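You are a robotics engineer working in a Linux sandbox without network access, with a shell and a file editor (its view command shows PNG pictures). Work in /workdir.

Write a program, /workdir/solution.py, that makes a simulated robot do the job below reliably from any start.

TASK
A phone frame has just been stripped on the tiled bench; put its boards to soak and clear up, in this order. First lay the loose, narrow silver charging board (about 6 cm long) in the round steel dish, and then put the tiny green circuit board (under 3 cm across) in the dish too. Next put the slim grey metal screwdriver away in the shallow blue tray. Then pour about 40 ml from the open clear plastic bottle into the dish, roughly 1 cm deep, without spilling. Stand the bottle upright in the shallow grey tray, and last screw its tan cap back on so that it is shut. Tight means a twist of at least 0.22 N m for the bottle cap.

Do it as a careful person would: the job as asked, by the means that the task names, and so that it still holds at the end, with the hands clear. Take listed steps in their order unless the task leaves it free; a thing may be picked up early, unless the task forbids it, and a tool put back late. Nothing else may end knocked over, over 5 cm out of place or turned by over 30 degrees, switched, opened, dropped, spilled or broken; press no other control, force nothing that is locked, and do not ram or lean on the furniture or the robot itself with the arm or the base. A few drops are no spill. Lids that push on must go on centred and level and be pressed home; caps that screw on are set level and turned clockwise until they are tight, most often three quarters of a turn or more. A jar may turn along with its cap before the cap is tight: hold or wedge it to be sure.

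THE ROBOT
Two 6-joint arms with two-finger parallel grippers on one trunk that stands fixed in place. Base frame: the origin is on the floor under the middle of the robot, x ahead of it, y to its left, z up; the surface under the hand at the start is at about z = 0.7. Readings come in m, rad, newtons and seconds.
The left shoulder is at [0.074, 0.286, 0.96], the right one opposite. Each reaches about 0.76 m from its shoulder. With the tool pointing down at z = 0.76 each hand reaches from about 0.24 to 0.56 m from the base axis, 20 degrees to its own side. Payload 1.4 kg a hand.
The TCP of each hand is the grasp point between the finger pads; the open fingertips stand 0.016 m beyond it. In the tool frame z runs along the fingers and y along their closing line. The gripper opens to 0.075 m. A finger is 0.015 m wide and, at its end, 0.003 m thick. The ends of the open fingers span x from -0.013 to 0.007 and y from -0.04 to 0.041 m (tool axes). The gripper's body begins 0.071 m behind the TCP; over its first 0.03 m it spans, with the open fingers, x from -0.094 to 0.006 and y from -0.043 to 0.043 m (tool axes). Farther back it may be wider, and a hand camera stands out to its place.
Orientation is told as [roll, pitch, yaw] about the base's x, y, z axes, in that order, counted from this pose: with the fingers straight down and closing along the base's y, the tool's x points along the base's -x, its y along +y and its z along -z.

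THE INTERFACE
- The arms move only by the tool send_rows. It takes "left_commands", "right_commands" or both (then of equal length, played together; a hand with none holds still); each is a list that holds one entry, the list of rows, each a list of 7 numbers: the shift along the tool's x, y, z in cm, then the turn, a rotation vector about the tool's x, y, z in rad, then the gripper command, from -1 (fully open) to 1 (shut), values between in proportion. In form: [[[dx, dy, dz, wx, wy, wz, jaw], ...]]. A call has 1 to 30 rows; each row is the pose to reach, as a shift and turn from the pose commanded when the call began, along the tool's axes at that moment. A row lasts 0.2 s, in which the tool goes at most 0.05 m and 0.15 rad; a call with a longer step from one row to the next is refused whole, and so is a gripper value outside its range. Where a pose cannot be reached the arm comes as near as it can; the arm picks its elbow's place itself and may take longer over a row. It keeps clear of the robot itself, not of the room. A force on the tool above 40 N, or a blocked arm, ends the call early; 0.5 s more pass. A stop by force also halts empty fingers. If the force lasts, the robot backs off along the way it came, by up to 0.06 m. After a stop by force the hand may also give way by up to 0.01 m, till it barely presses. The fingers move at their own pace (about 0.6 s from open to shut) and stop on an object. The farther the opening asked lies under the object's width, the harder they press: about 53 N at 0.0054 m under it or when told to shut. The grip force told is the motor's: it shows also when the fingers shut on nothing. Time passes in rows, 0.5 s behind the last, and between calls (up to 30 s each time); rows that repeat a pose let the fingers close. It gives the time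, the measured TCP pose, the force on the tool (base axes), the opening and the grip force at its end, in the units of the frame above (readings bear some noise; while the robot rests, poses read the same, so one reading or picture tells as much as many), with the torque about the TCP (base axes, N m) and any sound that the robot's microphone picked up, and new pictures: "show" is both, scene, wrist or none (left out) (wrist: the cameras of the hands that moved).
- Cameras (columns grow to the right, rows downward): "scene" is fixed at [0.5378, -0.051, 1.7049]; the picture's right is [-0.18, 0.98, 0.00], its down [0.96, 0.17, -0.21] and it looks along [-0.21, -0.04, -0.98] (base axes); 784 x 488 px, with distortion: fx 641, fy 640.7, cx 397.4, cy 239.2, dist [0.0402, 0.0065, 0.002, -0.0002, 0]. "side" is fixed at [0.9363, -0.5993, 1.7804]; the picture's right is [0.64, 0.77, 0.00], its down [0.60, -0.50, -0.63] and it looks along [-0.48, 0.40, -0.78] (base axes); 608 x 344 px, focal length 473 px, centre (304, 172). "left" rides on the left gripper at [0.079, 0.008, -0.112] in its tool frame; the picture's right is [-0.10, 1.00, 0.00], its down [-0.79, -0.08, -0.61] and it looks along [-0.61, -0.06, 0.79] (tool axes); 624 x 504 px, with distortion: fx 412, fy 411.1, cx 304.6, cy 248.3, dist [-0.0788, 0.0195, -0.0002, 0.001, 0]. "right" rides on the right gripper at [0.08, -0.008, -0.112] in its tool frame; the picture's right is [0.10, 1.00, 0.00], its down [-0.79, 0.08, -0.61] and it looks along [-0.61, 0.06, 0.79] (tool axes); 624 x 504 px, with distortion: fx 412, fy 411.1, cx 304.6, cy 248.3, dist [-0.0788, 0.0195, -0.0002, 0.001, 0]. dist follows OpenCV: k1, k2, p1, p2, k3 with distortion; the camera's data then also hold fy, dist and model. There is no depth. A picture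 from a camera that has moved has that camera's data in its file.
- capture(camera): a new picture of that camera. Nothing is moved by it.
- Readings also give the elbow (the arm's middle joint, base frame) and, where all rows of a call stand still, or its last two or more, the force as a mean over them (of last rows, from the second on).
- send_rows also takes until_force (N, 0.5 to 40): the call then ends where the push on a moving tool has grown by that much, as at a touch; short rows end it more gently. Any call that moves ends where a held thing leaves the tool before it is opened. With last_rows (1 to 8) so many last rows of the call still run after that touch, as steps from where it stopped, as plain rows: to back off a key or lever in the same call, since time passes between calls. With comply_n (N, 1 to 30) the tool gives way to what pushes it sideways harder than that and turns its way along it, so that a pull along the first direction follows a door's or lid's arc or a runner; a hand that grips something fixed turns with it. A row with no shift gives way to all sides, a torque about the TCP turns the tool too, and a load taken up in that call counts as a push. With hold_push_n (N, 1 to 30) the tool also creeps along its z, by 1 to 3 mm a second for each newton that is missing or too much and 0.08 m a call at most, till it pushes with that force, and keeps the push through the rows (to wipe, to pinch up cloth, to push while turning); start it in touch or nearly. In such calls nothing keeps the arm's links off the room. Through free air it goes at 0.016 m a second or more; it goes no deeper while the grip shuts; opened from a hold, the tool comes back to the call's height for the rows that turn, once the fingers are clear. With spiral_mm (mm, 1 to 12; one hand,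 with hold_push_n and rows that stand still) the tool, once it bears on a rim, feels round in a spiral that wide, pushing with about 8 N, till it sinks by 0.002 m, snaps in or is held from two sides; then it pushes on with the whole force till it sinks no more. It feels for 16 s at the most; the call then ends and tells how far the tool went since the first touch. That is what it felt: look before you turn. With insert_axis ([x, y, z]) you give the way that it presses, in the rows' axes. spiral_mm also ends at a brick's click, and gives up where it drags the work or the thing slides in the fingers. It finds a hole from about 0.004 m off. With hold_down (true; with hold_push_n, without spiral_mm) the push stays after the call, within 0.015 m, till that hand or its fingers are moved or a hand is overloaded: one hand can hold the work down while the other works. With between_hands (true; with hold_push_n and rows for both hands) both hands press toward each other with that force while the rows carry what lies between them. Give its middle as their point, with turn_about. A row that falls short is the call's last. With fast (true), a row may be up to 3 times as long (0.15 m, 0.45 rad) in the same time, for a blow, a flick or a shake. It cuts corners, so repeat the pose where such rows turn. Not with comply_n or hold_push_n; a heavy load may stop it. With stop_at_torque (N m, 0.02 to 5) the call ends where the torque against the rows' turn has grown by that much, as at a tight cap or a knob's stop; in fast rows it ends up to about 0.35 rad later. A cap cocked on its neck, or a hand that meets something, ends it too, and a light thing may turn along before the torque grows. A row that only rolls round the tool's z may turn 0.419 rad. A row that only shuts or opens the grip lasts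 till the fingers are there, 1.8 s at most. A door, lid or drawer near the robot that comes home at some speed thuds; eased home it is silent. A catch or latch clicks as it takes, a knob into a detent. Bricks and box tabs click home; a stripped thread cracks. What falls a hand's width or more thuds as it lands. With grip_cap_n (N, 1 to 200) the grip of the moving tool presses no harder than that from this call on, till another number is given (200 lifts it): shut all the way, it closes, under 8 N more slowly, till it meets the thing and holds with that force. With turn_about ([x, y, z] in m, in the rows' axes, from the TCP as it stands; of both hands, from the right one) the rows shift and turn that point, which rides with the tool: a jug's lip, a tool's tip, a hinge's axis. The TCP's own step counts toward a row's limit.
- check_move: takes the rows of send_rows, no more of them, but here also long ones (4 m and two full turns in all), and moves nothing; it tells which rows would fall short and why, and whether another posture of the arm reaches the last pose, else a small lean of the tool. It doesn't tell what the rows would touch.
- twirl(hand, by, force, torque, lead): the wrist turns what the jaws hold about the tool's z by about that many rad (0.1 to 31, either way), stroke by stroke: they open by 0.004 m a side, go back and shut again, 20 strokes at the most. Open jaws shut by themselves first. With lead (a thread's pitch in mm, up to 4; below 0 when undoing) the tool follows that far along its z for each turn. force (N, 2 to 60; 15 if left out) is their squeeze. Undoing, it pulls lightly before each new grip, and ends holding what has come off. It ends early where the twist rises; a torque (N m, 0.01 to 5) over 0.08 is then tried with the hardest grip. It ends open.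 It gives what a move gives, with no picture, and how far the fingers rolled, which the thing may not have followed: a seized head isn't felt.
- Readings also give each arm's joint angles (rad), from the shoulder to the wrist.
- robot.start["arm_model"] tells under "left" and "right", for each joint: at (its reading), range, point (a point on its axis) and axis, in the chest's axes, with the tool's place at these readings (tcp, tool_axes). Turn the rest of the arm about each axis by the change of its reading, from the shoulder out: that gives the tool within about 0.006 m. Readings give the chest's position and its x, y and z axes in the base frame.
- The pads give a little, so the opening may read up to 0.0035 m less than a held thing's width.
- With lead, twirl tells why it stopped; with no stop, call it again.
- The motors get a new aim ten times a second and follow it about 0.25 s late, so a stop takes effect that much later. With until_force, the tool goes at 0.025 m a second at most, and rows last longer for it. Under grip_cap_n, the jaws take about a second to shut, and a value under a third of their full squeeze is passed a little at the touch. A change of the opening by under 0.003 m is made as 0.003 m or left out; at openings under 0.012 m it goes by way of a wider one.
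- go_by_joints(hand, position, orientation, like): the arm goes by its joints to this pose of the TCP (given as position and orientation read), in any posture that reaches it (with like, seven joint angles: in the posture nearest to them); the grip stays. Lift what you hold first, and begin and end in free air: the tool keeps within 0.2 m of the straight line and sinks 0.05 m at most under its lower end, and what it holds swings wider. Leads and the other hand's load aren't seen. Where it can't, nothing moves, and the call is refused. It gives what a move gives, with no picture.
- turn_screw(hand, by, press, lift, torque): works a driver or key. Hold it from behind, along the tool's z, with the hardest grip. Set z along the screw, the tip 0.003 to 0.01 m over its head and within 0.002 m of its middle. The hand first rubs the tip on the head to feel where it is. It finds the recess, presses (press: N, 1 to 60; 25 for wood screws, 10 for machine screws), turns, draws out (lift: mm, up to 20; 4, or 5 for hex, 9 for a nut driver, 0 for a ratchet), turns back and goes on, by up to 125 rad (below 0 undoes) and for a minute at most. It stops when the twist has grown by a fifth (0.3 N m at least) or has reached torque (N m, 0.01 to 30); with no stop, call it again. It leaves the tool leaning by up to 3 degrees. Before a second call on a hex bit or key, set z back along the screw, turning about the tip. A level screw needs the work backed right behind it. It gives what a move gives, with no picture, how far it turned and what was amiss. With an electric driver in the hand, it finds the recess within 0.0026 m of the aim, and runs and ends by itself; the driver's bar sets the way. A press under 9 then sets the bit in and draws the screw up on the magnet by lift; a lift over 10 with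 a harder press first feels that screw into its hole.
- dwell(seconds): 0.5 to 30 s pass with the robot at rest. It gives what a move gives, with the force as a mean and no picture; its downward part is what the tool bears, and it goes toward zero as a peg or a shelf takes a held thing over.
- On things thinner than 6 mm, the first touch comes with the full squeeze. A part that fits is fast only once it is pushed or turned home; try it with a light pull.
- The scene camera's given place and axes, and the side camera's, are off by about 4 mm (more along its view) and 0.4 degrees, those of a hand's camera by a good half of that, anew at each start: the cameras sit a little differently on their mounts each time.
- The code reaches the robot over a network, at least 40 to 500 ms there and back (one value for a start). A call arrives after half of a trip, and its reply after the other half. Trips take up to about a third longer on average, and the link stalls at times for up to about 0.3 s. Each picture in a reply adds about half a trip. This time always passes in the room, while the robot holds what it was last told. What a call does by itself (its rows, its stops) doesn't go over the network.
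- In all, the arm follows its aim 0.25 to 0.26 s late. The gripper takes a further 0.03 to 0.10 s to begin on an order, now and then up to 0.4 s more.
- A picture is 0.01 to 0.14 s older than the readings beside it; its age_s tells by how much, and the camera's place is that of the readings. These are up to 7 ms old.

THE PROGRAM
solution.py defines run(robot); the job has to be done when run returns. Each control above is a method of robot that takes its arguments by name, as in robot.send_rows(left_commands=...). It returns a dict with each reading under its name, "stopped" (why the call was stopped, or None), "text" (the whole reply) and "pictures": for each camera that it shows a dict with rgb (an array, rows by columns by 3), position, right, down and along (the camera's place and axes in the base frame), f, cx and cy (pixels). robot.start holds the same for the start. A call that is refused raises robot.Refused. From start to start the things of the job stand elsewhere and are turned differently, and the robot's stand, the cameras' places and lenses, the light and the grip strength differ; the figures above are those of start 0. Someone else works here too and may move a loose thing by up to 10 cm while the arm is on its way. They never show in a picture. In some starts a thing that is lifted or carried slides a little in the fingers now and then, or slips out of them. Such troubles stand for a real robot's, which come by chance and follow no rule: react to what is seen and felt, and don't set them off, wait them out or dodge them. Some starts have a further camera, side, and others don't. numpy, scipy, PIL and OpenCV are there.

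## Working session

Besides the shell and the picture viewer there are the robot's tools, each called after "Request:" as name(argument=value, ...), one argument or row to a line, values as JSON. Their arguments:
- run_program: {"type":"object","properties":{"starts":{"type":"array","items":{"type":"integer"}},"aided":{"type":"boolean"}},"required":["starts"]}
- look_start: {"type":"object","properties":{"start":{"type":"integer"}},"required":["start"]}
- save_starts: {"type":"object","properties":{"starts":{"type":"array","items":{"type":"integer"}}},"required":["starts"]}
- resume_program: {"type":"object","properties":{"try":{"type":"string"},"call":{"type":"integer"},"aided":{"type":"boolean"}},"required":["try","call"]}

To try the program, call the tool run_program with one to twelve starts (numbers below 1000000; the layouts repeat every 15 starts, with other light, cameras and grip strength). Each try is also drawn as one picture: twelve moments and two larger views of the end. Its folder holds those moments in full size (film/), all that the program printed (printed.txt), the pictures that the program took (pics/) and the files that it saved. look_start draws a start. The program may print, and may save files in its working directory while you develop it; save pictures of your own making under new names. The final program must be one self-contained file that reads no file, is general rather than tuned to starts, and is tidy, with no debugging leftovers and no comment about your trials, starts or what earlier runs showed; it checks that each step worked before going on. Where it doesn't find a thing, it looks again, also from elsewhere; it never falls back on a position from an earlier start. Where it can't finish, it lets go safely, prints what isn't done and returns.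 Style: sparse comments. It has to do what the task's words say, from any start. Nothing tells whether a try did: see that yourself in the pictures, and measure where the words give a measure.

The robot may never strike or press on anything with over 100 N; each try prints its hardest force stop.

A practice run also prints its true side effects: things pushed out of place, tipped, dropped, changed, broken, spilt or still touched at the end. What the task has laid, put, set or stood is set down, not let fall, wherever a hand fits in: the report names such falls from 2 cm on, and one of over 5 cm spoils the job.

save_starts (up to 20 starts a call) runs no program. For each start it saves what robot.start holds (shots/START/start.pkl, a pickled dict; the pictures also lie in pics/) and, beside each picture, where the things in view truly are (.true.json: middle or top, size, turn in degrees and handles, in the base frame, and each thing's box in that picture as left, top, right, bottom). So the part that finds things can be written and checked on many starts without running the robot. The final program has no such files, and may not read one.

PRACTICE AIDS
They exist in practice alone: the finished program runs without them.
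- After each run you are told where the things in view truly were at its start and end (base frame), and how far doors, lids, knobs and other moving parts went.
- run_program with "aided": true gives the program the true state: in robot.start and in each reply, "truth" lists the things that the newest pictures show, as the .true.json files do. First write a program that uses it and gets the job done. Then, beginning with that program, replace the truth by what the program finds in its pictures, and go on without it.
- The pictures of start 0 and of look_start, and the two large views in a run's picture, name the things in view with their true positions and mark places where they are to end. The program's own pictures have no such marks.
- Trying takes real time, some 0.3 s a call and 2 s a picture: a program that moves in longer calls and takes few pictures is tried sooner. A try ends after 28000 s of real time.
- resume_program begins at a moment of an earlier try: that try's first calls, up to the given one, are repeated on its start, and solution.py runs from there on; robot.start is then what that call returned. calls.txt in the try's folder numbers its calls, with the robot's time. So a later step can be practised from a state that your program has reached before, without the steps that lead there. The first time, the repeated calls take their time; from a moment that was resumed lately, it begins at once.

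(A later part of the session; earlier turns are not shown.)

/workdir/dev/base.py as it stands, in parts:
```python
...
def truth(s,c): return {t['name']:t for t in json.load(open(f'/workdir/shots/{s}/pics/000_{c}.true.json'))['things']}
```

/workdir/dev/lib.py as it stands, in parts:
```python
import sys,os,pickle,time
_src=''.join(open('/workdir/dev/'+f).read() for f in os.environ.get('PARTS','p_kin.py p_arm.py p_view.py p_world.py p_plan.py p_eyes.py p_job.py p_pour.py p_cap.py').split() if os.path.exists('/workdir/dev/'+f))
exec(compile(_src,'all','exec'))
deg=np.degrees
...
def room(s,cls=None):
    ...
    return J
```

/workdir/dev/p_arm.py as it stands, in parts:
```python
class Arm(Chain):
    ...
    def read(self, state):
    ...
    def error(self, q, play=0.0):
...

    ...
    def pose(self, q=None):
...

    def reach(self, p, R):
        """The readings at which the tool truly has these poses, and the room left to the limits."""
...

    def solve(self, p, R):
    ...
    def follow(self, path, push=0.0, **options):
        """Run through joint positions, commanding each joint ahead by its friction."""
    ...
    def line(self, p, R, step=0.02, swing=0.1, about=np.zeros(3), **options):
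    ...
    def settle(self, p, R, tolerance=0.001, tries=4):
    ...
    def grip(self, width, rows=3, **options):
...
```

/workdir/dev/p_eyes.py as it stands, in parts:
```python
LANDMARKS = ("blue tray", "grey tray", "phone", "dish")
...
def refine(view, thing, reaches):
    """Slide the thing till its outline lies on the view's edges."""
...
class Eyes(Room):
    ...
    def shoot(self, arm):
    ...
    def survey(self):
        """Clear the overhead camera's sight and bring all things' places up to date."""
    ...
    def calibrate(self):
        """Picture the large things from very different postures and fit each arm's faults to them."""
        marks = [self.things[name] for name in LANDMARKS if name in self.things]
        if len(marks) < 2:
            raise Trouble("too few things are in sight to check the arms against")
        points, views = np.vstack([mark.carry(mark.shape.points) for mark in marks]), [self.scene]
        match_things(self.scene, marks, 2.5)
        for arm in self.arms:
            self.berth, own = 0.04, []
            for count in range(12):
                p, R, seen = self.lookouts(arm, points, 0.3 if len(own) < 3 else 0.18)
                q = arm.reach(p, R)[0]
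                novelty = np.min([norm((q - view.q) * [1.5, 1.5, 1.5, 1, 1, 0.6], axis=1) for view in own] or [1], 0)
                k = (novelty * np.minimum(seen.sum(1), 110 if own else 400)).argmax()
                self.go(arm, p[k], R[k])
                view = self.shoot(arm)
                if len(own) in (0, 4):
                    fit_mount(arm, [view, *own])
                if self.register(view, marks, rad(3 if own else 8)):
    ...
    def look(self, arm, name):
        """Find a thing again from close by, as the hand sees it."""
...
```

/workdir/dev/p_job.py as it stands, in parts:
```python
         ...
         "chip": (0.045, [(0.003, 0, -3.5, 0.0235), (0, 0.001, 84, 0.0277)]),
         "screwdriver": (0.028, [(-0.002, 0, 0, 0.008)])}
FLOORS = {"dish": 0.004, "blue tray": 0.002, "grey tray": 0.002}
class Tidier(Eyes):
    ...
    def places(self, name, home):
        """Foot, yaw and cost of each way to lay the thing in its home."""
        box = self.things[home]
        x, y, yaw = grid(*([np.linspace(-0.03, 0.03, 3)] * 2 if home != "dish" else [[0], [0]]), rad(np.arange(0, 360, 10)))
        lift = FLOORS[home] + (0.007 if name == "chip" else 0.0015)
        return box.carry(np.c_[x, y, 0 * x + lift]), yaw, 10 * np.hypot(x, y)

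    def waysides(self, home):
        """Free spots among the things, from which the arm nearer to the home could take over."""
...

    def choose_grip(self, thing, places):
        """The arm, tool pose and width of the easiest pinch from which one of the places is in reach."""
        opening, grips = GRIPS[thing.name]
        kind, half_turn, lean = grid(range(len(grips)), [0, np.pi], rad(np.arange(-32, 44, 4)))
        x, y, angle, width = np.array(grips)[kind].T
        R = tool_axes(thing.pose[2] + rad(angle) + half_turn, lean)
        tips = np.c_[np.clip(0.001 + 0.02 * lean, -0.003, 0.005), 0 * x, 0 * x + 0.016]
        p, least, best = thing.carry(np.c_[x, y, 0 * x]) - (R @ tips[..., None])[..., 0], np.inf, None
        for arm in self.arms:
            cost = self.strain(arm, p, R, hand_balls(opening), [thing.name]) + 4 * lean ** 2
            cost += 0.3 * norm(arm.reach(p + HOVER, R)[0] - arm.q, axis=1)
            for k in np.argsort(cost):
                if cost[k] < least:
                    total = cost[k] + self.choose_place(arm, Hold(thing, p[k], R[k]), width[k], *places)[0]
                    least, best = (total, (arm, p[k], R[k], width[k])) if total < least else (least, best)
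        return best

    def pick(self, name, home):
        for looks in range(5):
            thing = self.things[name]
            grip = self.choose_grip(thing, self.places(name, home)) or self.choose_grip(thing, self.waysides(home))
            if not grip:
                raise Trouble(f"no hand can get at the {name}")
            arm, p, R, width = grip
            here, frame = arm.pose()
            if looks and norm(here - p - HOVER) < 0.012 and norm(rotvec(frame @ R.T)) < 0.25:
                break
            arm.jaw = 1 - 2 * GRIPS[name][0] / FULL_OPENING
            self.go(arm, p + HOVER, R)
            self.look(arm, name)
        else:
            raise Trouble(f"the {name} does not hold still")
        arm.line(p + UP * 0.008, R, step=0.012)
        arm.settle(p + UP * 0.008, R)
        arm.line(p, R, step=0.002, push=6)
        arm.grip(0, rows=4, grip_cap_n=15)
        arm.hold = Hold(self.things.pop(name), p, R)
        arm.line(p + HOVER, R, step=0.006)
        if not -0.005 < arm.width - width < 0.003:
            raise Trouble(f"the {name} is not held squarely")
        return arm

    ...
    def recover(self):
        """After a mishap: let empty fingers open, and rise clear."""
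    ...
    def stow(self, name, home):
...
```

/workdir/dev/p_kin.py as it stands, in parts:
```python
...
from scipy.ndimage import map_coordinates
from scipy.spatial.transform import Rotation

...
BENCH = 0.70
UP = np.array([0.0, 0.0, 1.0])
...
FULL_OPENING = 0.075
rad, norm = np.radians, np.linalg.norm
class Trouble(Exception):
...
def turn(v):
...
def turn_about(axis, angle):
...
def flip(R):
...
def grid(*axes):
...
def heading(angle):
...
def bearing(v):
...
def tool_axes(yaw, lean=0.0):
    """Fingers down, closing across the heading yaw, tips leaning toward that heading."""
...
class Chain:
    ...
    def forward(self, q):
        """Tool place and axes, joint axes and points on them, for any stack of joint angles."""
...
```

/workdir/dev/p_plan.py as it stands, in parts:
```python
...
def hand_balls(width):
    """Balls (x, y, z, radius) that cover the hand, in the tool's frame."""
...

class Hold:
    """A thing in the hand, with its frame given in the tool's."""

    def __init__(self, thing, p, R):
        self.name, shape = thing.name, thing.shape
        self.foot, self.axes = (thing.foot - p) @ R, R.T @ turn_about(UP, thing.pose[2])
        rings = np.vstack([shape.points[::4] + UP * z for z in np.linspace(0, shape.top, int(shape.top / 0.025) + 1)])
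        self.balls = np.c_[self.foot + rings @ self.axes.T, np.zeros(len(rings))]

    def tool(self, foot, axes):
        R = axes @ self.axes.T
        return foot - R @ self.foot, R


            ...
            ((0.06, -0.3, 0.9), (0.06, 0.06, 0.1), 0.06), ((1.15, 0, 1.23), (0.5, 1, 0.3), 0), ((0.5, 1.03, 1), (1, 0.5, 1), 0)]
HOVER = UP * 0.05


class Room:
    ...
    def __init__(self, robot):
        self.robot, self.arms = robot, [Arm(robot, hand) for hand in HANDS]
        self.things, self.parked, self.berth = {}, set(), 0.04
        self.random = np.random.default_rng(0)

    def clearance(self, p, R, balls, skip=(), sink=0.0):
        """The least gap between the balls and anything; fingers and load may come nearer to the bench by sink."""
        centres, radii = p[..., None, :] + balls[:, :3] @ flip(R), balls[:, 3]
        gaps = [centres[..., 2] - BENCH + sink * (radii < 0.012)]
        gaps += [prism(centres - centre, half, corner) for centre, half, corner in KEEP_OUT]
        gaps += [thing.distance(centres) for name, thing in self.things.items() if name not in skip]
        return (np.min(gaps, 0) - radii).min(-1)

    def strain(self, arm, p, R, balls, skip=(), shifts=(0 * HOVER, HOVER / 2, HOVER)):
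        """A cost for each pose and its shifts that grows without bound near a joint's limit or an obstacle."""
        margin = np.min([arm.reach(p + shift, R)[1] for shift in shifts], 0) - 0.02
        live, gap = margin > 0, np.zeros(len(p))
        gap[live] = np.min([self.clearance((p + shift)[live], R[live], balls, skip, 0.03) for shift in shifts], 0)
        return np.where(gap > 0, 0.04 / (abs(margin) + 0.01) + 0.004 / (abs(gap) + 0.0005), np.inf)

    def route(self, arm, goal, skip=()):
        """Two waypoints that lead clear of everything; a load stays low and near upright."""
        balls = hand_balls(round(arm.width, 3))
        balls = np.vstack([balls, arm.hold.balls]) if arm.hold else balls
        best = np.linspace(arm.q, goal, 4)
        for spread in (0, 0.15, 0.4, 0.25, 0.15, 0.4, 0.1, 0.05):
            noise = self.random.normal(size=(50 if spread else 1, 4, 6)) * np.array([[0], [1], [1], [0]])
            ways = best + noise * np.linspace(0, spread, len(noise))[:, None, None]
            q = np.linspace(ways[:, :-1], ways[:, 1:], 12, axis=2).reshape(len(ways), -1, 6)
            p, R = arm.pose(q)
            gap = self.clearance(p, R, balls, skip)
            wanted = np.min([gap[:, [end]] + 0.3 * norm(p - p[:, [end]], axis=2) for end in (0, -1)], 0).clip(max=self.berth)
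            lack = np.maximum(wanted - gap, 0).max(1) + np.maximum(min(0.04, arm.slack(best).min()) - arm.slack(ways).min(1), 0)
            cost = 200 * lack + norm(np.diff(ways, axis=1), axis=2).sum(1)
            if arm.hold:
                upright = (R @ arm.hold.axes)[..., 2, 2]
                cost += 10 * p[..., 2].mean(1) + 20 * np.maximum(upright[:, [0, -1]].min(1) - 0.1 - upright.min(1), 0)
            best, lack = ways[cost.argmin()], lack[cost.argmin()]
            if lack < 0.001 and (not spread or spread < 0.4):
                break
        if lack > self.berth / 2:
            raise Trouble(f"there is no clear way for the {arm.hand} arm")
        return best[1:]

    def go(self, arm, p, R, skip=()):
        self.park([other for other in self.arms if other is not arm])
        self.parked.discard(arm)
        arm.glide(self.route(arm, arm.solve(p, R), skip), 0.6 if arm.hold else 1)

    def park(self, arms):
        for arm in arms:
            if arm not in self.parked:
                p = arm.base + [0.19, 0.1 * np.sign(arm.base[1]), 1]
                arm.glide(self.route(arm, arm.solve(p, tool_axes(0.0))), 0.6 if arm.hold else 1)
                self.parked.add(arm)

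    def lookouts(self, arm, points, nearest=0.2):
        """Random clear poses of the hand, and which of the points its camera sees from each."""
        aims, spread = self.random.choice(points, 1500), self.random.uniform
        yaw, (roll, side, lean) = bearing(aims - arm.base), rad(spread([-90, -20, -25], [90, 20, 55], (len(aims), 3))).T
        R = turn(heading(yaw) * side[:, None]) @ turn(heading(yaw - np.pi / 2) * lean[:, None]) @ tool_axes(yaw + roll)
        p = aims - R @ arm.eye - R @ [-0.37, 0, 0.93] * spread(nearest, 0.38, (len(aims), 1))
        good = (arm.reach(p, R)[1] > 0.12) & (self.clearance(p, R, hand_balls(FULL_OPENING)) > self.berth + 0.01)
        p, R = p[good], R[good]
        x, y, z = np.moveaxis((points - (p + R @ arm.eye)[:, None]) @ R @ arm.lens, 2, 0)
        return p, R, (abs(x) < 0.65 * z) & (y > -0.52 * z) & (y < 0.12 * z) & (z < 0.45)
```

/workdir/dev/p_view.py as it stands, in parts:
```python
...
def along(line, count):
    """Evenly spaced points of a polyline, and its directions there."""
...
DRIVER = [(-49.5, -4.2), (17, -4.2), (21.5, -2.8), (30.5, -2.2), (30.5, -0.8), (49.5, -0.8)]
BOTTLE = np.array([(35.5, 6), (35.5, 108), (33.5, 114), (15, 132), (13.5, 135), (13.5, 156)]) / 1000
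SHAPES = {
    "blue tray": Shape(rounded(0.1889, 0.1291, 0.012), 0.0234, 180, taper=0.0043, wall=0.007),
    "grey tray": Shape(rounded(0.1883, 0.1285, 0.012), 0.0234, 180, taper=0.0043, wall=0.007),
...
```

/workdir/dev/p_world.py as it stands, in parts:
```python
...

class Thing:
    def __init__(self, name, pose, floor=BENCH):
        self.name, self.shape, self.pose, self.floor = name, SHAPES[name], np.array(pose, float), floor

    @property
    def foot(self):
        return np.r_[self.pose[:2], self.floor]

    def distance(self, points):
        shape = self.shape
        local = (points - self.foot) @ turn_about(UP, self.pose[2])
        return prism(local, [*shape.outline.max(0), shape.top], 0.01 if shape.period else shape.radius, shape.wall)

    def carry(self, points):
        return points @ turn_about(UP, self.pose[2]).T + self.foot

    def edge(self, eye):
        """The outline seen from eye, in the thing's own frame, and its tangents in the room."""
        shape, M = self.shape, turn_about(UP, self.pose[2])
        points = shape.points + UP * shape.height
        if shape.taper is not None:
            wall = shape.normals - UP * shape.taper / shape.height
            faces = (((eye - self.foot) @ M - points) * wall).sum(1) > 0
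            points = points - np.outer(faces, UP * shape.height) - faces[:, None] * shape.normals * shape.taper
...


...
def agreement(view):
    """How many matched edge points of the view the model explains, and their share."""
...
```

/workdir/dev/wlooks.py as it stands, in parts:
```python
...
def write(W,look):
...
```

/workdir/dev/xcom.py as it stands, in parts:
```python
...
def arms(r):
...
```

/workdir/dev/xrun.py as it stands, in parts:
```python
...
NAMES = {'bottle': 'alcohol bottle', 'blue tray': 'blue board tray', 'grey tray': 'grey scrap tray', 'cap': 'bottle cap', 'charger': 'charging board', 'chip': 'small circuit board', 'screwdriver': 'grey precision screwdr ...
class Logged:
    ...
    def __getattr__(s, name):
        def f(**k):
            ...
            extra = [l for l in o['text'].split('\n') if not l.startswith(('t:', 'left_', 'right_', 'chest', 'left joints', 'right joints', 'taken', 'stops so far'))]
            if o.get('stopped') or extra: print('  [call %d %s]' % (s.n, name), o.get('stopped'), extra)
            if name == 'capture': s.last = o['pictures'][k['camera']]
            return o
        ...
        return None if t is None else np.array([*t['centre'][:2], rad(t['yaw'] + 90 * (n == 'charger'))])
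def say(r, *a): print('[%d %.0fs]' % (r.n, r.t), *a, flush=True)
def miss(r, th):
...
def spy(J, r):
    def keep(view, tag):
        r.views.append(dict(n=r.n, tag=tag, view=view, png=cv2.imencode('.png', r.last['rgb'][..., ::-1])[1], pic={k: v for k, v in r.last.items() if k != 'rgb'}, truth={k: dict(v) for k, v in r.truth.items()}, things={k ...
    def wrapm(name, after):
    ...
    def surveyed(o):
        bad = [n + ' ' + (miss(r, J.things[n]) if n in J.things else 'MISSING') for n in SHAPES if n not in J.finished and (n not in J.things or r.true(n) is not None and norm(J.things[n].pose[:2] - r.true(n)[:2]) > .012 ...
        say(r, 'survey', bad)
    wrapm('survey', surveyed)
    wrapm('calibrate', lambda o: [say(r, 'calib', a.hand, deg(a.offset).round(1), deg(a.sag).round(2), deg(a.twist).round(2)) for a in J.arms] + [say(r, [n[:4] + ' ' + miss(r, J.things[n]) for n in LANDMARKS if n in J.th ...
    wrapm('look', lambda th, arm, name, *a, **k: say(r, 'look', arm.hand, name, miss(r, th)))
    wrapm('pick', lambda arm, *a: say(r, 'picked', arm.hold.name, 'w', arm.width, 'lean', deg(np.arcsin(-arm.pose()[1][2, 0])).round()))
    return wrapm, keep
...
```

```bash
cd /workdir/dev; python3 - <<'E'
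s=open('p_kin.py').read()
s=s.replace("from scipy.spatial.transform","from scipy.spatial import KDTree\nfrom scipy.spatial.transform")
open('p_kin.py','w').write(s)
s=open('p_view.py').read()
s=s.replace("(35.5, 6), (35.5, 108), (33.5, 114), (15, 132), (13.5, 135), (13.5, 156)","(35.5, 8), (35.5, 104), (33.5, 110), (27, 120), (12.3, 133), (12.3, 156)")
s=s.replace("BOTTLE = np.array([(35.5, 8), (35.5, 104), (33.5, 110), (27, 120), (12.3, 133), (12.3, 156)]) / 1000","BOTTLE = np.array([(35.5, 0, 8), (35.5, 0, 104), (33.5, 0, 110), (27, 0, 120), (12.3, 0, 133), (12.3, 0, 156)]) / 1000")
open('p_view.py','w').write(s)
s=open('p_world.py').read()
s=s.replace('''        shape, M = self.shape, turn_about(UP, self.pose[2])
        points = shape.points''','''        shape, M = self.shape, turn_about(UP, self.pose[2])
        if self.name == "bottle":
            points, tangents = flanks(BOTTLE, eye - self.foot)
            return points @ M, tangents
        points = shape.points''')
s=s.replace('''class Thing:''','''def flanks(profile, eye):
    """The outline of an upright body of revolution as seen from eye, and its tangents."""
    (r, _, z), (dr, _, dz) = (part.T for part in along(profile, 70))
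    cos = (r - (z - eye[2]) * dr / dz) / np.hypot(*eye[:2])
    out, shown = heading(bearing(eye) + np.outer([-1, 1], np.arccos(cos.clip(-1, 1)))), abs(cos) < 0.8
    return [(out * a[:, None] + UP * b[:, None])[:, shown].reshape(-1, 3) for a, b in ((r, z), (dr, dz))]


class Thing:''')
open('p_world.py','w').write(s)

s=open('p_plan.py').read()
s=s.replace('''self.things, self.parked, self.berth = {}, set(), 0.04''','''self.things, self.parked, self.claims, self.berth = {}, set(), {}, 0.04''')
s=s.replace('''    def clearance(self, p, R, balls, skip=(), sink=0.0):''','''    def other(self, arm):
        return self.arms[arm is self.arms[0]]

    def body(self, arm):
        """Points all over the arm, its hand and its load, wherever it is or is about to be."""
        q = np.vstack([arm.q, *self.claims.get(arm, [])])
        p, R, _, P = arm.forward(q + arm.error(q))
        hand = p[:, None] + balls_of(arm)[:, :3] @ flip(R)
        return KDTree(np.vstack([*hand, np.linspace(P[:, 1:4], P[:, 2:5], 8).reshape(-1, 3)]) + arm.shift)

    def clearance(self, arm, p, R, balls, skip=(), sink=0.0):''')
s=s.replace('''        return (np.min(gaps, 0) - radii).min(-1)''','''        if self.other(arm) not in self.parked:
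            gaps.append(self.body(self.other(arm)).query(centres, distance_upper_bound=0.15)[0] - 0.045)
        return (np.min(gaps, 0) - radii).min(-1)''')
s=s.replace("self.clearance((p + shift)","self.clearance(arm, (p + shift)").replace("self.clearance(p, R","self.clearance(arm, p, R")
s=s.replace('''        balls = hand_balls(round(arm.width, 3))
        balls = np.vstack([balls, arm.hold.balls]) if arm.hold else balls
        best = np.linspace(arm.q, goal, 4)''','''        balls, best = balls_of(arm), np.linspace(arm.q, goal, 4)''')
s=s.replace('''class Hold:''','''def balls_of(arm):
    return np.vstack([hand_balls(round(arm.width, 3)), *([arm.hold.balls] if arm.hold else [])])


class Hold:''')
s=s.replace('''    def go(self, arm, p, R, skip=()):
        self.park([other for other in self.arms if other is not arm])
''','''    def go(self, arm, p, R, skip=()):
        if not self.claims:
            self.park([self.other(arm)])
''')
s=s.replace("    def park(self, arms):\n        for arm in arms:\n","    def park(self, arms):\n        self.claims = {}\n        for arm in arms:\n")
s=s.replace("HOVER = UP * 0.05\n","HOVER = UP * 0.05\nGAZE = np.array([-0.37, 0, 0.93])\n").replace("R @ [-0.37, 0, 0.93]","R @ GAZE")
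open('p_plan.py','w').write(s)
s=open('p_eyes.py').read()
s=s.replace('''        for arm in self.arms:
            self.berth, own = 0.04, []
''','''        for arm in self.arms:
            self.berth, own = 0.04, []
            self.park([self.other(arm)])
''')
open('p_eyes.py','w').write(s)
E
cat > p_pour.py <<'E'


LIP = np.array([0.012, 0, 0.156])
TILTS, LIP_HEIGHTS = rad([60, 75, 85, 95, 105, 118]), [0.135, 0.095, 0.074, 0.066, 0.064, 0.064]
BACK_OFF = 0.09


def cheapest(cost, failure):
    if not np.isfinite(np.min(cost)):
        raise Trouble(failure)
    return np.argmin(cost)


class Pourer(Tidier):
    """Pours with one hand while the other hand's camera watches the level."""

    def tilted(self, hold, tilt, toward, spin):
        """The tool's pose that keeps the bottle's lip over the dish."""
        frame = turn_about(UP, toward) @ turn_about([0, 1.0, 0], tilt)
        lip = self.things["dish"].foot + UP * np.interp(tilt, TILTS, LIP_HEIGHTS) - heading(toward) * 0.008
        return hold.tool(lip - frame @ LIP, frame @ turn_about(UP, spin))

    def choose_pour(self, arm, hold):
        toward, spin = grid(rad(np.arange(0, 360, 10)), rad(np.arange(-100, 101, 10)))
        balls = np.vstack([hand_balls(0.07), hold.balls])
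        cost = 0.4 * abs(spin) + np.mean([self.strain(arm, *self.tilted(hold, tilt, toward, spin), balls, ["bottle"], [0])
                                          for tilt in TILTS], 0)
        return cost.min(), toward[cost.argmin()], spin[cost.argmin()]

    def choose_stand(self, arm, hold):
        """Where in the grey tray the bottle can be stood, let go of, and capped from above."""
        x, y, yaw = grid(np.linspace(-0.04, 0.04, 5), [-0.01, 0, 0.01], rad(np.arange(0, 360, 10)))
        feet = self.things["grey tray"].carry(np.c_[x, y, 0 * x + FLOORS["grey tray"]])
        p, R = hold.tool(feet, turn_about(UP, yaw))
        cost = 5 * abs(x) + 20 * abs(y) + self.strain(arm, p, R, hand_balls(FULL_OPENING), ["bottle"], [0, HOVER, -R[:, :, 2] * BACK_OFF])
        cost += 2 * self.strain(arm, feet + UP * 0.16, tool_axes(bearing(feet - arm.base)), hand_balls(0.04), ["bottle"])
        return cost.min(), p[cost.argmin()], R[cost.argmin()]

    def choose_clasp(self, bottle):
        """The arm and tool pose for taking the bottle by its sides."""
        least, best = np.inf, None
        for arm, lean, height in itertools.product(self.arms, rad([58, 65]), (0.075, 0.085)):
            yaw = bearing(bottle.foot - arm.base) + rad(np.arange(-60, 61, 5))
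            p, R = np.tile(bottle.foot + UP * height, (len(yaw), 1)), tool_axes(yaw, lean)
            cost = self.strain(arm, p, R, hand_balls(FULL_OPENING), ["bottle"], [0, UP * 0.012, -R[:, :, 2] * BACK_OFF])
            k = (cost + 0.3 * norm(arm.reach(p, R)[0] - arm.q, axis=1) + 0.3 * abs(yaw - yaw.mean())).argmin()
            if cost[k] < least:
                hold = Hold(Thing("bottle", [*bottle.pose[:2], yaw[k]]), p[k], R[k])
                total = cost[k] + self.choose_pour(arm, hold)[0] + self.choose_stand(arm, hold)[0]
                least, best = (total, (arm, p[k], R[k], hold)) if total < least else (least, best)
        if not best:
            raise Trouble("no hand can get at the bottle")
        return best

    def look_at_bottle(self, arm):
        """Fit the bottle's outline from several first guesses across the line of sight."""
        view, old, fits = self.shoot(arm), self.things.pop("bottle"), []
        for aside, ahead in itertools.product(np.arange(-0.03, 0.031, 0.006), (-0.015, 0.015)):
            guess = old.foot + turn_about(UP, bearing(old.foot - view.t)) @ [ahead, aside, 0]
            thing = refine(view, Thing("bottle", guess * [1, 1, 0], old.floor), (12, 8, 5, 3, 2.5))
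            fits.append((agreement(view)[0], len(fits), thing))
        count, _, thing = max(fits)
        if count < 70:
            self.mistakes.append(("bottle", old.pose[:2]))
            raise Trouble("the bottle is not where it was seen")
        self.things["bottle"] = thing
        return thing

    def take_bottle(self):
        arm, p, R, hold = self.choose_clasp(self.things["bottle"])
        arm.jaw, back = -1.0, -R[:, 2] * BACK_OFF
        self.go(arm, p + back, R)
        for share in (1, 1, 0.7):
            arm.settle(p + back * share, R)
            p = self.look_at_bottle(arm).foot - R @ hold.foot
        arm.settle(p + back * 0.6, R, 0.0006)
        arm.line(p, R, step=0.005)
        arm.grip(0, rows=4, grip_cap_n=200)
        if not 0.06 < arm.width < 0.072:
            raise Trouble("the bottle is not between the fingers")
        arm.hold = Hold(Thing("bottle", [*self.things.pop("bottle").pose[:2], bearing(R[:, 2])]), *arm.pose())
        arm.line(p + UP * 0.015, R, step=0.004)
        return arm

    def choose_watch(self, arm):
        """A pose from which the free hand sees the dish's far wall, low enough for the liquid to show."""
        dish = self.things["dish"]
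        yaw, roll, slope, distance = grid(rad(np.arange(0, 360, 15)), rad(np.arange(-90, 91, 30)), rad([27, 32]), [0.22, 0.25, 0.29, 0.34])
        sight = heading(yaw) * np.cos(slope)[:, None] - UP * np.sin(slope)[:, None]
        R = turn(sight * roll[:, None]) @ tool_axes(yaw, np.arccos(-GAZE[0]) - slope)
        eyes = dish.foot + UP * 0.02 - sight * distance[:, None]
        p = eyes - R @ arm.eye
        cost = 2 * self.strain(arm, p, R, hand_balls(FULL_OPENING), shifts=[0]) + 6 * distance + 0.1 * abs(roll) + slope
        rays = np.linspace(dish.foot + UP * 0.01 + heading(yaw + np.array([[-0.8], [0], [0.8]])) * 0.038, eyes, 30)
        gaps = [thing.distance(rays) for thing in self.things.values() if thing is not dish]
        gaps.append(self.body(self.other(arm)).query(rays)[0] - 0.018)
        k = cheapest(np.where(np.min(gaps, (0, 1, 2)) > 0, cost, np.inf), "the free hand cannot watch the dish")
        return p[k], R[k]

    def prepare_pour(self, arm):
        watcher = self.other(arm)
        for _ in range(3):
            dish, (cost, *way) = self.things["dish"], self.choose_pour(arm, arm.hold)
            cheapest(cost, "the dish is out of the bottle's reach")
            self.claims = {arm: [arm.solve(*self.tilted(arm.hold, tilt, *way)) for tilt in TILTS]}
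            self.go(watcher, *self.choose_watch(watcher))
            if norm(self.look(watcher, "dish").foot - dish.foot) < 0.012:
                self.go(arm, *self.tilted(arm.hold, TILTS[0], *way))
                return way
        raise Trouble("the dish does not hold still")

    def tilt(self, arm, way, start, end, swing):
        tilts = np.linspace(start, end, int(abs(end - start) / swing) + 2)[1:]
        arm.follow([arm.solve(*self.tilted(arm.hold, tilt, *way)) for tilt in tilts])

    def stand(self, arm):
        cost, p, R = self.choose_stand(arm, arm.hold)
        cheapest(cost, "the grey tray is out of the bottle's reach")
        self.go(arm, p + HOVER, R)
        arm.line(p + UP * 0.015, R, step=0.008)
        arm.settle(p + UP * 0.015, R)
        arm.line(p, R, step=0.003, push=2)
        arm.grip(FULL_OPENING)
        (p, R), hold, arm.hold = arm.pose(), arm.hold, None
        self.things["bottle"] = Thing("bottle", (p + R @ hold.foot) * [1, 1, 0], BENCH + FLOORS["grey tray"])
        arm.line(p - R[:, 2] * BACK_OFF, R, step=0.006)
E
cat > t16.py <<'E'
from lib import *
for s in range(15):
    J=room(s,Pourer); t0=time.time(); J.parked=set(J.arms)
    for n in ('charger','chip','screwdriver'): J.things.pop(n)
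    try:
        a,p,R,h=J.choose_clasp(J.things['bottle']); o='%s lean %.0f h %.3f dyaw %.0f m %.2f'%(a.hand[0],deg(np.arccos(-R[2,2])),p[2],deg(bearing(R[:,2])-bearing(p-a.base)),a.reach(p,R)[1])
        a.q=J.route(a,a.solve(p-R[:,2]*.09,R))[-1]; J.parked.discard(a); a.q=a.solve(p+UP*.015,R); a.hold=h; J.things.pop('bottle')
        c,*way=J.choose_pour(a,h); o+=' pour c %.2f %s'%(c,deg(way).round())
        J.claims={a:[a.solve(*J.tilted(h,t,*way)) for t in TILTS]}; w=J.other(a); p,R=J.choose_watch(w); e=p+R@w.eye-J.things['dish'].foot
        o+=' watch az %.0f d %.2f el %.0f m %.2f'%(deg(bearing(e)),norm(e),deg(np.arcsin((e[2]-.02)/norm(e-UP*.02))),w.reach(p,R)[1]); w.q=J.route(w,w.solve(p,R))[-1]; J.parked.discard(w)
        a.q=J.route(a,J.claims[a][0])[-1]; J.claims={}; w.q=J.route(w,w.solve(w.base+[.19,.1*np.sign(w.base[1]),1],tool_axes(0.)))[-1]; J.parked.add(w)
        c,p,R=J.choose_stand(a,h); o+=' stand c %.2f dyaw %.0f off %s'%(c,deg(bearing(R[:,2])-bearing(p-a.base)),(p-J.things['grey tray'].foot)[:2].round(2)); J.route(a,a.solve(p+HOVER,R))
    except Trouble as e: o+=' '+str(e)
    print(s,o,'t %.1f'%(time.time()-t0),flush=True); o=''
E
OMP_NUM_THREADS=1 timeout 550 python3 t16.py
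```

```text
0 r lean 58 h 0.785 dyaw -0 m 0.96 pour c 0.33 [120.   0.] the free hand cannot watch the dish t 0.8
1 r lean 58 h 0.785 dyaw 0 m 0.86 pour c 0.30 [310.   0.] the free hand cannot watch the dish t 1.1
2 r lean 58 h 0.785 dyaw -0 m 0.93 pour c 0.29 [130.   0.] the free hand cannot watch the dish t 1.1
3 r lean 58 h 0.785 dyaw 0 m 0.91 pour c 0.35 [130. -10.] watch az 90 d 0.35 el 27 m 0.63 stand c 0.46 dyaw 47 off [0. 0.] t 1.2
4 r lean 58 h 0.785 dyaw -0 m 0.93 pour c 0.43 [140. -20.] watch az 90 d 0.30 el 27 m 0.52 stand c 0.46 dyaw 52 off [0. 0.] t 1.3
5 r lean 58 h 0.785 dyaw 0 m 1.02 pour c 0.28 [130.   0.] the free hand cannot watch the dish t 0.8
6 r lean 65 h 0.775 dyaw 10 m 0.90 pour c 0.40 [120. -20.] watch az 120 d 0.35 el 27 m 0.40 there is no clear way for the right arm t 1.7
7 r lean 58 h 0.785 dyaw 0 m 0.81 pour c 0.29 [130.   0.] the free hand cannot watch the dish t 1.2
8 r lean 58 h 0.785 dyaw -0 m 0.95 pour c 0.47 [310.  20.] the free hand cannot watch the dish t 0.7
9 r lean 58 h 0.775 dyaw 25 m 0.88 pour c 0.29 [130.   0.] the free hand cannot watch the dish t 0.8
10 r lean 65 h 0.785 dyaw -10 m 0.92 pour c 0.49 [320.  30.] the free hand cannot watch the dish t 0.7
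11 r lean 58 h 0.785 dyaw 0 m 1.05 pour c 0.42 [300.  20.] the free hand cannot watch the dish t 0.7
12 r lean 58 h 0.785 dyaw -0 m 0.62 pour c 0.28 [310.   0.] the free hand cannot watch the dish t 1.0
13 r lean 58 h 0.785 dyaw 0 m 1.02 pour c 0.31 [290.   0.] the free hand cannot watch the dish t 0.8
14 r lean 58 h 0.775 dyaw -0 m 0.79 pour c 0.36 [130. -10.] watch az 90 d 0.35 el 27 m 0.59 there is no clear way for the right arm t 1.6
```

```bash
cd /workdir/dev; python3 - <<'E'
s=open('p_plan.py').read()
a=s.index('    def body(self'); b=s.index('    def clearance(')
s=s[:a]+'''    def distance_to(self, arm, points):
        """How far the points are from the arm, its hand and its load, wherever it is or is about to be."""
        q, balls = np.vstack([arm.q, *self.claims.get(arm, [])]), balls_of(arm)
        p, R, _, P = arm.forward(q + arm.error(q))
        links = np.linspace(P[:, 1:4], P[:, 2:5], 8, axis=1).reshape(len(q), -1, 3)
        centres = np.hstack([p[:, None] + balls[:, :3] @ flip(R), links]).reshape(-1, 3) + arm.shift
        gaps, nearest = KDTree(centres).query(points)
        return gaps - np.tile(np.r_[balls[:, 3], [0.04] * links.shape[1]], len(q))[nearest]

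'''+s[b:]
s=s.replace("self.body(self.other(arm)).query(centres, distance_upper_bound=0.15)[0] - 0.045","self.distance_to(self.other(arm), centres) - 0.015")
open('p_plan.py','w').write(s)
s=open('p_pour.py').read()
s=s.replace("self.body(self.other(arm)).query(rays)[0] - 0.018","self.distance_to(self.other(arm), rays) - 0.007")
s=s.replace("[0.22, 0.25, 0.29, 0.34]","[0.24, 0.28, 0.32, 0.37]").replace("rad([27, 32])","rad([24, 28, 32])")
open('p_pour.py','w').write(s)
E
OMP_NUM_THREADS=1 timeout 550 python3 t16.py
```

```text
0 r lean 58 h 0.785 dyaw -0 m 0.96 pour c 0.33 [120.   0.] watch az 150 d 0.33 el 24 m 0.73 stand c 0.45 dyaw -50 off [0. 0.] t 2.0
1 r lean 58 h 0.785 dyaw 0 m 0.86 pour c 0.30 [310.   0.] watch az 75 d 0.33 el 24 m 0.24 stand c 0.43 dyaw 54 off [0. 0.] t 1.8
2 r lean 58 h 0.785 dyaw -0 m 0.93 pour c 0.29 [130.   0.] watch az 75 d 0.38 el 24 m 0.21 stand c 0.47 dyaw 48 off [0. 0.] t 1.5
3 r lean 58 h 0.785 dyaw 0 m 0.91 pour c 0.35 [130. -10.] watch az 90 d 0.38 el 24 m 0.50 stand c 0.46 dyaw 47 off [0. 0.] t 1.2
4 r lean 58 h 0.785 dyaw -0 m 0.93 pour c 0.43 [140. -20.] watch az 90 d 0.33 el 24 m 0.37 stand c 0.46 dyaw 52 off [0. 0.] t 1.4
5 r lean 58 h 0.785 dyaw 0 m 1.02 pour c 0.28 [130.   0.] watch az 75 d 0.38 el 24 m 0.22 stand c 0.45 dyaw 53 off [0. 0.] t 1.2
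6 r lean 65 h 0.775 dyaw 10 m 0.90 pour c 0.40 [120. -20.] watch az 90 d 0.33 el 24 m 0.69 there is no clear way for the right arm t 1.9
7 r lean 58 h 0.785 dyaw 0 m 0.81 pour c 0.29 [130.   0.] watch az 75 d 0.38 el 24 m 0.22 stand c 0.71 dyaw 51 off [0.   0.02] t 1.6
8 r lean 58 h 0.785 dyaw -0 m 0.95 pour c 0.47 [310.  20.] watch az 90 d 0.38 el 24 m 0.29 stand c 0.44 dyaw 47 off [0. 0.] t 1.4
9 r lean 58 h 0.775 dyaw 25 m 0.88 pour c 0.29 [130.   0.] watch az 165 d 0.29 el 24 m 0.57 stand c 0.46 dyaw 48 off [0. 0.] t 2.0
10 r lean 65 h 0.785 dyaw -10 m 0.92 pour c 0.49 [320.  30.] watch az 90 d 0.33 el 24 m 0.36 stand c 0.67 dyaw 42 off [0. 0.] t 1.7
11 r lean 58 h 0.785 dyaw 0 m 1.05 pour c 0.42 [300.  20.] watch az -165 d 0.33 el 24 m 0.61 stand c 0.52 dyaw 40 off [0. 0.] t 2.7
12 r lean 58 h 0.785 dyaw -0 m 0.62 pour c 0.28 [310.   0.] watch az 75 d 0.33 el 24 m 0.34 stand c 0.43 dyaw 50 off [0. 0.] t 1.7
13 r lean 58 h 0.785 dyaw 0 m 1.02 pour c 0.31 [290.   0.] watch az -165 d 0.29 el 24 m 0.57 stand c 0.48 dyaw 49 off [0. 0.] t 2.9
14 r lean 58 h 0.775 dyaw -0 m 0.79 pour c 0.36 [130. -10.] watch az 90 d 0.38 el 24 m 0.45 there is no clear way for the right arm t 1.9
```

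```bash
cd /workdir/dev; python3 - <<'E'
s=open('p_plan.py').read()
s=s.replace("for spread in (0, 0.15, 0.4, 0.25, 0.15, 0.4, 0.1, 0.05):","for spread in (0, 0.15, 0.4, 0.25, 0.1, *[0.8, 0.4, 0.2, 0.1, 0.05] * 3):")
s=s.replace("(not spread or spread < 0.4)","spread < 0.2")
open('p_plan.py','w').write(s)
s=open('p_job.py').read()
s=s.replace('''(0.028, [(-0.002, 0, 0, 0.008)])}''','''(0.028, [(-0.002, 0, 0, 0.008)]),
         "cap": (0.054, [(0, 0, angle, 0.032) for angle in range(0, 180, 20)])}''')
s=s.replace('''    def choose_grip(self, thing, places):''','''    def choose_grip(self, thing, places, leans=range(-32, 44, 4)):''').replace("rad(np.arange(-32, 44, 4)))","rad(leans))")
s=s.replace('''            grip = self.choose_grip(thing, self.places(name, home)) or self.choose_grip(thing, self.waysides(home))
''','''            grip = self.choose_grip(thing, self.places(name, home), *[[0]] * (name == "cap"))
            grip = grip or self.choose_grip(thing, self.waysides(home))
''')
s=s.replace('''        box = self.things[home]
''','''        box = self.things[home]
        if home == "bottle":
            yaw = rad(np.arange(0, 360, 20))
            return box.foot + UP * (box.shape.top + 0.003), yaw, 0 * yaw
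''')
s=s.replace("np.clip(0.001 + 0.02 * lean","np.clip(0.0015 + 0.02 * lean")
open('p_job.py','w').write(s)
s=open('p_pour.py').read()
s=s.replace("cost = 2 * self.strain(arm, p, R, hand_balls(FULL_OPENING), shifts=[0]) + 6 * distance + 0.1 * abs(roll) + slope","cost = self.strain(arm, p, R, hand_balls(FULL_OPENING), shifts=[0]) + 8 * distance + 0.1 * abs(roll)")
s=s.replace("rad([24, 28, 32])","rad([25, 28, 31])")
open('p_pour.py','w').write(s)
s=open('xrun.py').read()
s=s.replace("say(r, 'survey', bad)","if bad and r.n > 5: say(r, 'survey', bad)")
s=s.replace("""[say(r, 'calib', a.hand, deg(a.offset).round(1), deg(a.sag).round(2), deg(a.twist).round(2)) for a in J.arms] + [say(r, [n[:4] + ' ' + miss(r, J.things[n]) for n in LANDMARKS if n in J.things])])""","""say(r, 'calib', *[deg(a.offset).round(1) for a in J.arms], miss(r, J.things['dish'])))""")
s=s.replace("    wrapm('pick',","    wrapm('look_at_bottle', lambda th, arm: say(r, 'bottle', miss(r, th)))\n    wrapm('pick',")
s=s.replace("def say(r, *a): print('[%d %.0fs]' % (r.n, r.t), *a, flush=True)","NOTES = open('notes.txt', 'w')\ndef say(r, *a): print('[%d %.0fs]' % (r.n, r.t), *a, file=NOTES, flush=True)")
s=s.replace("if o.get('stopped') or extra: print('  [call %d %s]' % (s.n, name), o.get('stopped'), extra)","if o.get('stopped') or extra: say(s, name, o.get('stopped'), extra)")
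s=s.replace("def keep(view, tag):\n        r.views.append(dict(n=r.n, tag=tag,","def keep(view, tag):\n        r.views.append(dict(n=r.n, tag=tag, label=r.__dict__.get('label'), time=r.t,")
open('xrun.py','w').write(s)
E
OMP_NUM_THREADS=1 timeout 550 python3 t16.py | cut -c1-150
cat > y2.py <<'E'
def tt(r, *names): return [(n, r.truth[NAMES[n]]['centre'], r.truth[NAMES[n]].get('tilt'), r.truth[NAMES[n]]['yaw']) for n in names if NAMES[n] in r.truth and r.truth[NAMES[n]]['at'] == r.n]
def main(r):
    J = Pourer(r); wrapm, keep = spy(J, r)
    def shot(arm, label):
        r.label = label; v = J.shoot(arm); r.label = None; return v
    def put(ok, arm, home):
        arm.grip(.06); shot(arm, 'put ' + home); say(r, 'put', ok, tt(r, 'charger', 'chip', 'screwdriver', home))
    wrapm('put', put)
    J.survey(); J.calibrate()
    J.stow('charger', 'dish'); J.stow('chip', 'dish'); J.stow('screwdriver', 'blue tray')
    for _ in range(3):
        J.survey()
        try: A = J.take_bottle(); break
        except Trouble as e: print(e); J.recover()
    W = J.other(A); shot(A, 'held'); say(r, 'took', A.width, tt(r, 'bottle'))
    way = J.prepare_pour(A); say(r, 'way', deg(way)); last = TILTS[0]
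    for th in (75, 85, 90, 93, 95, 97, 99, 101, 103, 105, 107):
        J.tilt(A, way, last, rad(th), .03 if th < 91 else .01); last = rad(th); r.dwell(seconds=1.5); shot(W, 'watch %d' % th); shot(A, 'tilt %d' % th); say(r, th, tt(r, 'bottle'), deg(np.arccos((A.pose()[1] @ A.hold.axes)[2, 2])).round(1))
    J.tilt(A, way, last, rad(85), .04); r.dwell(seconds=2); shot(W, 'watch back'); shot(A, 'tilt back')
    J.tilt(A, way, rad(85), TILTS[0], .05); J.park([W]); J.stand(A); shot(A, 'stood'); say(r, 'stood', tt(r, 'bottle', 'grey tray'), J.things['bottle'].foot)
    J.finished.add('bottle'); J.survey()
    d = J.things['dish'].foot
    for el in (18, 30, 45, 60):
        yaw = bearing(d - A.base) + np.arange(-1, 1, .1); sl = rad(el); sight = heading(yaw) * np.cos(sl) - UP * np.sin(sl); R = tool_axes(yaw, np.arccos(-GAZE[0]) - sl); p = d + UP * .02 - sight * .22 - R @ A.eye
        c = J.strain(A, p, R, hand_balls(.075), shifts=[0])
        if np.isfinite(c.min()): J.go(A, p[c.argmin()], R[c.argmin()]); shot(A, 'after %d' % el)
    J.survey(); A = J.pick('cap', 'bottle'); b = J.things['bottle']
    for h, dy in ((.03, 100), (.03, 10), (.03, -80), (.008, -80), (.008, 10), (.008, 100)):
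        p, R = A.hold.tool(b.foot + UP * (.156 + h), np.eye(3)); R = tool_axes(bearing(b.foot - A.base) + rad(dy)); p = b.foot + UP * (.156 + h) - R @ A.hold.foot
        if dy == 100 and h == .03: J.go(A, p, R)
        else: A.line(p, R)
        A.settle(p, R); shot(A, 'neck %g %d' % (h, dy)); say(r, h, dy, tt(r, 'bottle', 'cap'), A.pose()[0] + A.pose()[1] @ A.hold.foot)
E
./mk.sh p_kin.py p_arm.py p_view.py p_world.py p_plan.py p_eyes.py p_job.py p_pour.py xrun.py y2.py
```

```text
0 r lean 58 h 0.785 dyaw -0 m 0.96 pour c 0.33 [120.   0.] watch az 180 d 0.29 el 25 m 0.09 stand c 0.45 dyaw -50 off [0. 0.] t 4.1
1 r lean 58 h 0.785 dyaw 0 m 0.86 pour c 0.30 [310.   0.] watch az 75 d 0.33 el 25 m 0.25 stand c 0.43 dyaw 54 off [0. 0.] t 2.0
2 r lean 58 h 0.785 dyaw -0 m 0.93 pour c 0.29 [130.   0.] watch az 120 d 0.38 el 25 m 0.36 stand c 0.47 dyaw 48 off [0. 0.] t 1.7
3 r lean 58 h 0.785 dyaw 0 m 0.91 pour c 0.35 [130. -10.] watch az 75 d 0.33 el 25 m 0.29 stand c 0.46 dyaw 47 off [0. 0.] t 1.3
4 r lean 58 h 0.785 dyaw -0 m 0.93 pour c 0.43 [140. -20.] watch az 75 d 0.29 el 28 m 0.23 stand c 0.46 dyaw 52 off [0. 0.] t 1.5
5 r lean 58 h 0.785 dyaw 0 m 1.02 pour c 0.28 [130.   0.] watch az 120 d 0.38 el 25 m 0.36 stand c 0.45 dyaw 53 off [0. 0.] t 1.4
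6 r lean 65 h 0.775 dyaw 10 m 0.90 pour c 0.40 [120. -20.] watch az 120 d 0.29 el 25 m 0.39 there is no clear way for the right arm t 5.3
7 r lean 58 h 0.785 dyaw 0 m 0.81 pour c 0.29 [130.   0.] watch az 120 d 0.38 el 25 m 0.36 stand c 0.71 dyaw 51 off [0.   0.02] t 2.0
8 r lean 58 h 0.785 dyaw -0 m 0.95 pour c 0.47 [310.  20.] watch az -165 d 0.29 el 25 m 0.20 stand c 0.44 dyaw 47 off [0. 0.] t 5.0
9 r lean 58 h 0.775 dyaw 25 m 0.88 pour c 0.29 [130.   0.] watch az 165 d 0.29 el 25 m 0.59 there is no clear way for the left arm t 3.3
10 r lean 65 h 0.785 dyaw -10 m 0.92 pour c 0.49 [320.  30.] watch az 75 d 0.29 el 28 m 0.20 stand c 0.67 dyaw 42 off [0. 0.] t 5.4
11 r lean 58 h 0.785 dyaw 0 m 1.05 pour c 0.42 [300.  20.] watch az 180 d 0.29 el 25 m 0.36 stand c 0.52 dyaw 40 off [0. 0.] t 3.7
12 r lean 58 h 0.785 dyaw -0 m 0.62 pour c 0.28 [310.   0.] watch az 75 d 0.33 el 25 m 0.36 stand c 0.43 dyaw 50 off [0. 0.] t 2.1
13 r lean 58 h 0.785 dyaw 0 m 1.02 pour c 0.31 [290.   0.] watch az -165 d 0.29 el 25 m 0.57 stand c 0.48 dyaw 49 off [0. 0.] t 2.9
14 r lean 58 h 0.775 dyaw -0 m 0.79 pour c 0.36 [130. -10.] watch az 75 d 0.33 el 25 m 0.26 there is no clear way for the right arm t 4.7
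```

Request:
run_program(
  starts=[2],
  aided=true,
)

```text
start 2: the program ran to its end; ended at 296 s after 131 calls; force stops 0; side effects: alcohol bottle is still touched; picture: runs/020_start2/film.png
truly, at the start (base frame, m): charging board middle [0.277, 0.058, 0.702], turned -78.0 degrees; dish top [0.441, -0.006, 0.704], turned 129.0 degrees; small circuit board middle [0.31, 0.193, 0.701], turned 140.0 degrees; steel alcohol dish middle [0.441, -0.006, 0.716], turned 129.0 degrees; grey precision screwdriver middle [0.35, 0.237, 0.704], turned -20.0 degrees; board tray top [0.52, 0.19, 0.702], turned -90.0 degrees; alcohol bottle middle [0.586, -0.181, 0.778], turned 163.0 degrees; scrap tray top [0.407, -0.229, 0.702], turned -73.0 degrees; bottle cap middle [0.34, -0.01, 0.711], turned -90.0 degrees; grey scrap tray middle [0.407, -0.229, 0.712], turned -73.0 degrees; blue board tray middle [0.52, 0.19, 0.712], turned -90.0 degrees; foil tape strip middle [0.584, -0.012, 0.702], turned -90.0 degrees; empty red can middle [0.566, 0.404, 0.768], turned -132.0 degrees; foil tape tail middle [0.604, -0.012, 0.702], turned to -0.2 degrees (shut 0.0, open 100.0); stripped phone frame middle [0.6, -0.05, 0.703], turned -90.0 degrees; foil tape tail middle [0.62, -0.012, 0.702], turned to 0.2 degrees (shut 0.0, open 100.0)
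truly, at the end (base frame, m): charging board middle [0.44, -0.004, 0.706], turned -131.0 degrees; dish top [0.441, -0.006, 0.704], turned 129.0 degrees; small circuit board middle [0.44, -0.003, 0.708], turned 72.0 degrees; steel alcohol dish middle [0.441, -0.006, 0.716], turned 129.0 degrees; grey precision screwdriver middle [0.519, 0.188, 0.706], turned -71.0 degrees; board tray top [0.52, 0.19, 0.702], turned -90.0 degrees; alcohol bottle middle [0.58, -0.183, 0.783], turned 163.0 degrees; scrap tray top [0.407, -0.229, 0.702], turned -73.0 degrees; bottle cap middle [0.34, -0.01, 0.711], turned -90.0 degrees; stripped phone frame middle [0.6, -0.05, 0.703], turned -90.0 degrees; foil tape strip middle [0.584, -0.012, 0.702], turned -90.0 degrees; foil tape tail middle [0.604, -0.012, 0.702], turned to -0.2 degrees (shut 0.0, open 100.0); foil tape tail middle [0.62, -0.012, 0.702], turned to 0.2 degrees (shut 0.0, open 100.0); grey scrap tray middle [0.407, -0.229, 0.712], turned -73.0 degrees; far board catch middle [0.632, 0.012, 0.703], slid to -0.0 (shut 0.0, open 0.001); gold phone back cover middle [0.809, -0.268, 0.961], turned -147.0 degrees
truly, parts that move: foil tape tail turns from 0 (shut) to 100 (open) degrees: -0.2 at the start, -0.2 to -0.2 on the way, -0.2 at the end; foil tape tail turns from 0 (shut) to 100 (open) degrees: 0.2 at the start, 0.2 to 0.2 on the way, 0.2 at the end; near board catch slides from 0 (shut) to 1 (open) mm: -0 at the start, -0 to -0 on the way, -0 at the end; far board catch slides from 0 (shut) to 1 (open) mm: -0 at the start, -0 to -0 on the way, -0 at the end; foil tape tail turns from 0 (shut) to 100 (open) degrees: -0.2 at the start, -0.2 to -0.2 on the way, -0.2 at the end
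Traceback (most recent call last):
  File "solution.py", line 1194, in run
    try: main(r)
         ~~~~^^^
  File "solution.py", line 1212, in main
    way = J.prepare_pour(A); say(r, 'way', deg(way)); last = TILTS[0]
  File "solution.py", line 1116, in prepare_pour
    self.go(watcher, *self.choose_watch(watcher))
    ~~~~~~~^^^^^^^^^^^^^^^^^^^^^^^^^^^^^^^^^^^^^^
  File "solution.py", line 744, in go
    arm.glide(self.route(arm, arm.solve(p, R), skip), 0.6 if arm.hold else 1)
    ~~~~~~~~~^^^^^^^^^^^^^^^^^^^^^^^^^^^^^^^^^^^^^^^^^^^^^^^^^^^^^^^^^^^^^^^^
  File "solution.py", line 238, in glide
    self.follow(np.column_stack([np.interp(speeds.cumsum() / speeds.sum() * way[-1], way, joint) for joint in fine.T]))
    ~~~~~~~~~~~^^^^^^^^^^^^^^^^^^^^^^^^^^^^^^^^^^^^^^^^^^^^^^^^^^^^^^^^^^^^^^^^^^^^^^^^^^^^^^^^^^^^^^^^^^^^^^^^^^^^^^^^
  File "solution.py", line 226, in follow
    self.send(rows + rows[-1:], **options)
    ~~~~~~~~~^^^^^^^^^^^^^^^^^^^^^^^^^^^^^
  File "solution.py", line 209, in send
    raise Stopped(f"the {self.hand} arm was stopped: {stop}")
<run_path>.Stopped: the left arm was stopped: out of reach
```

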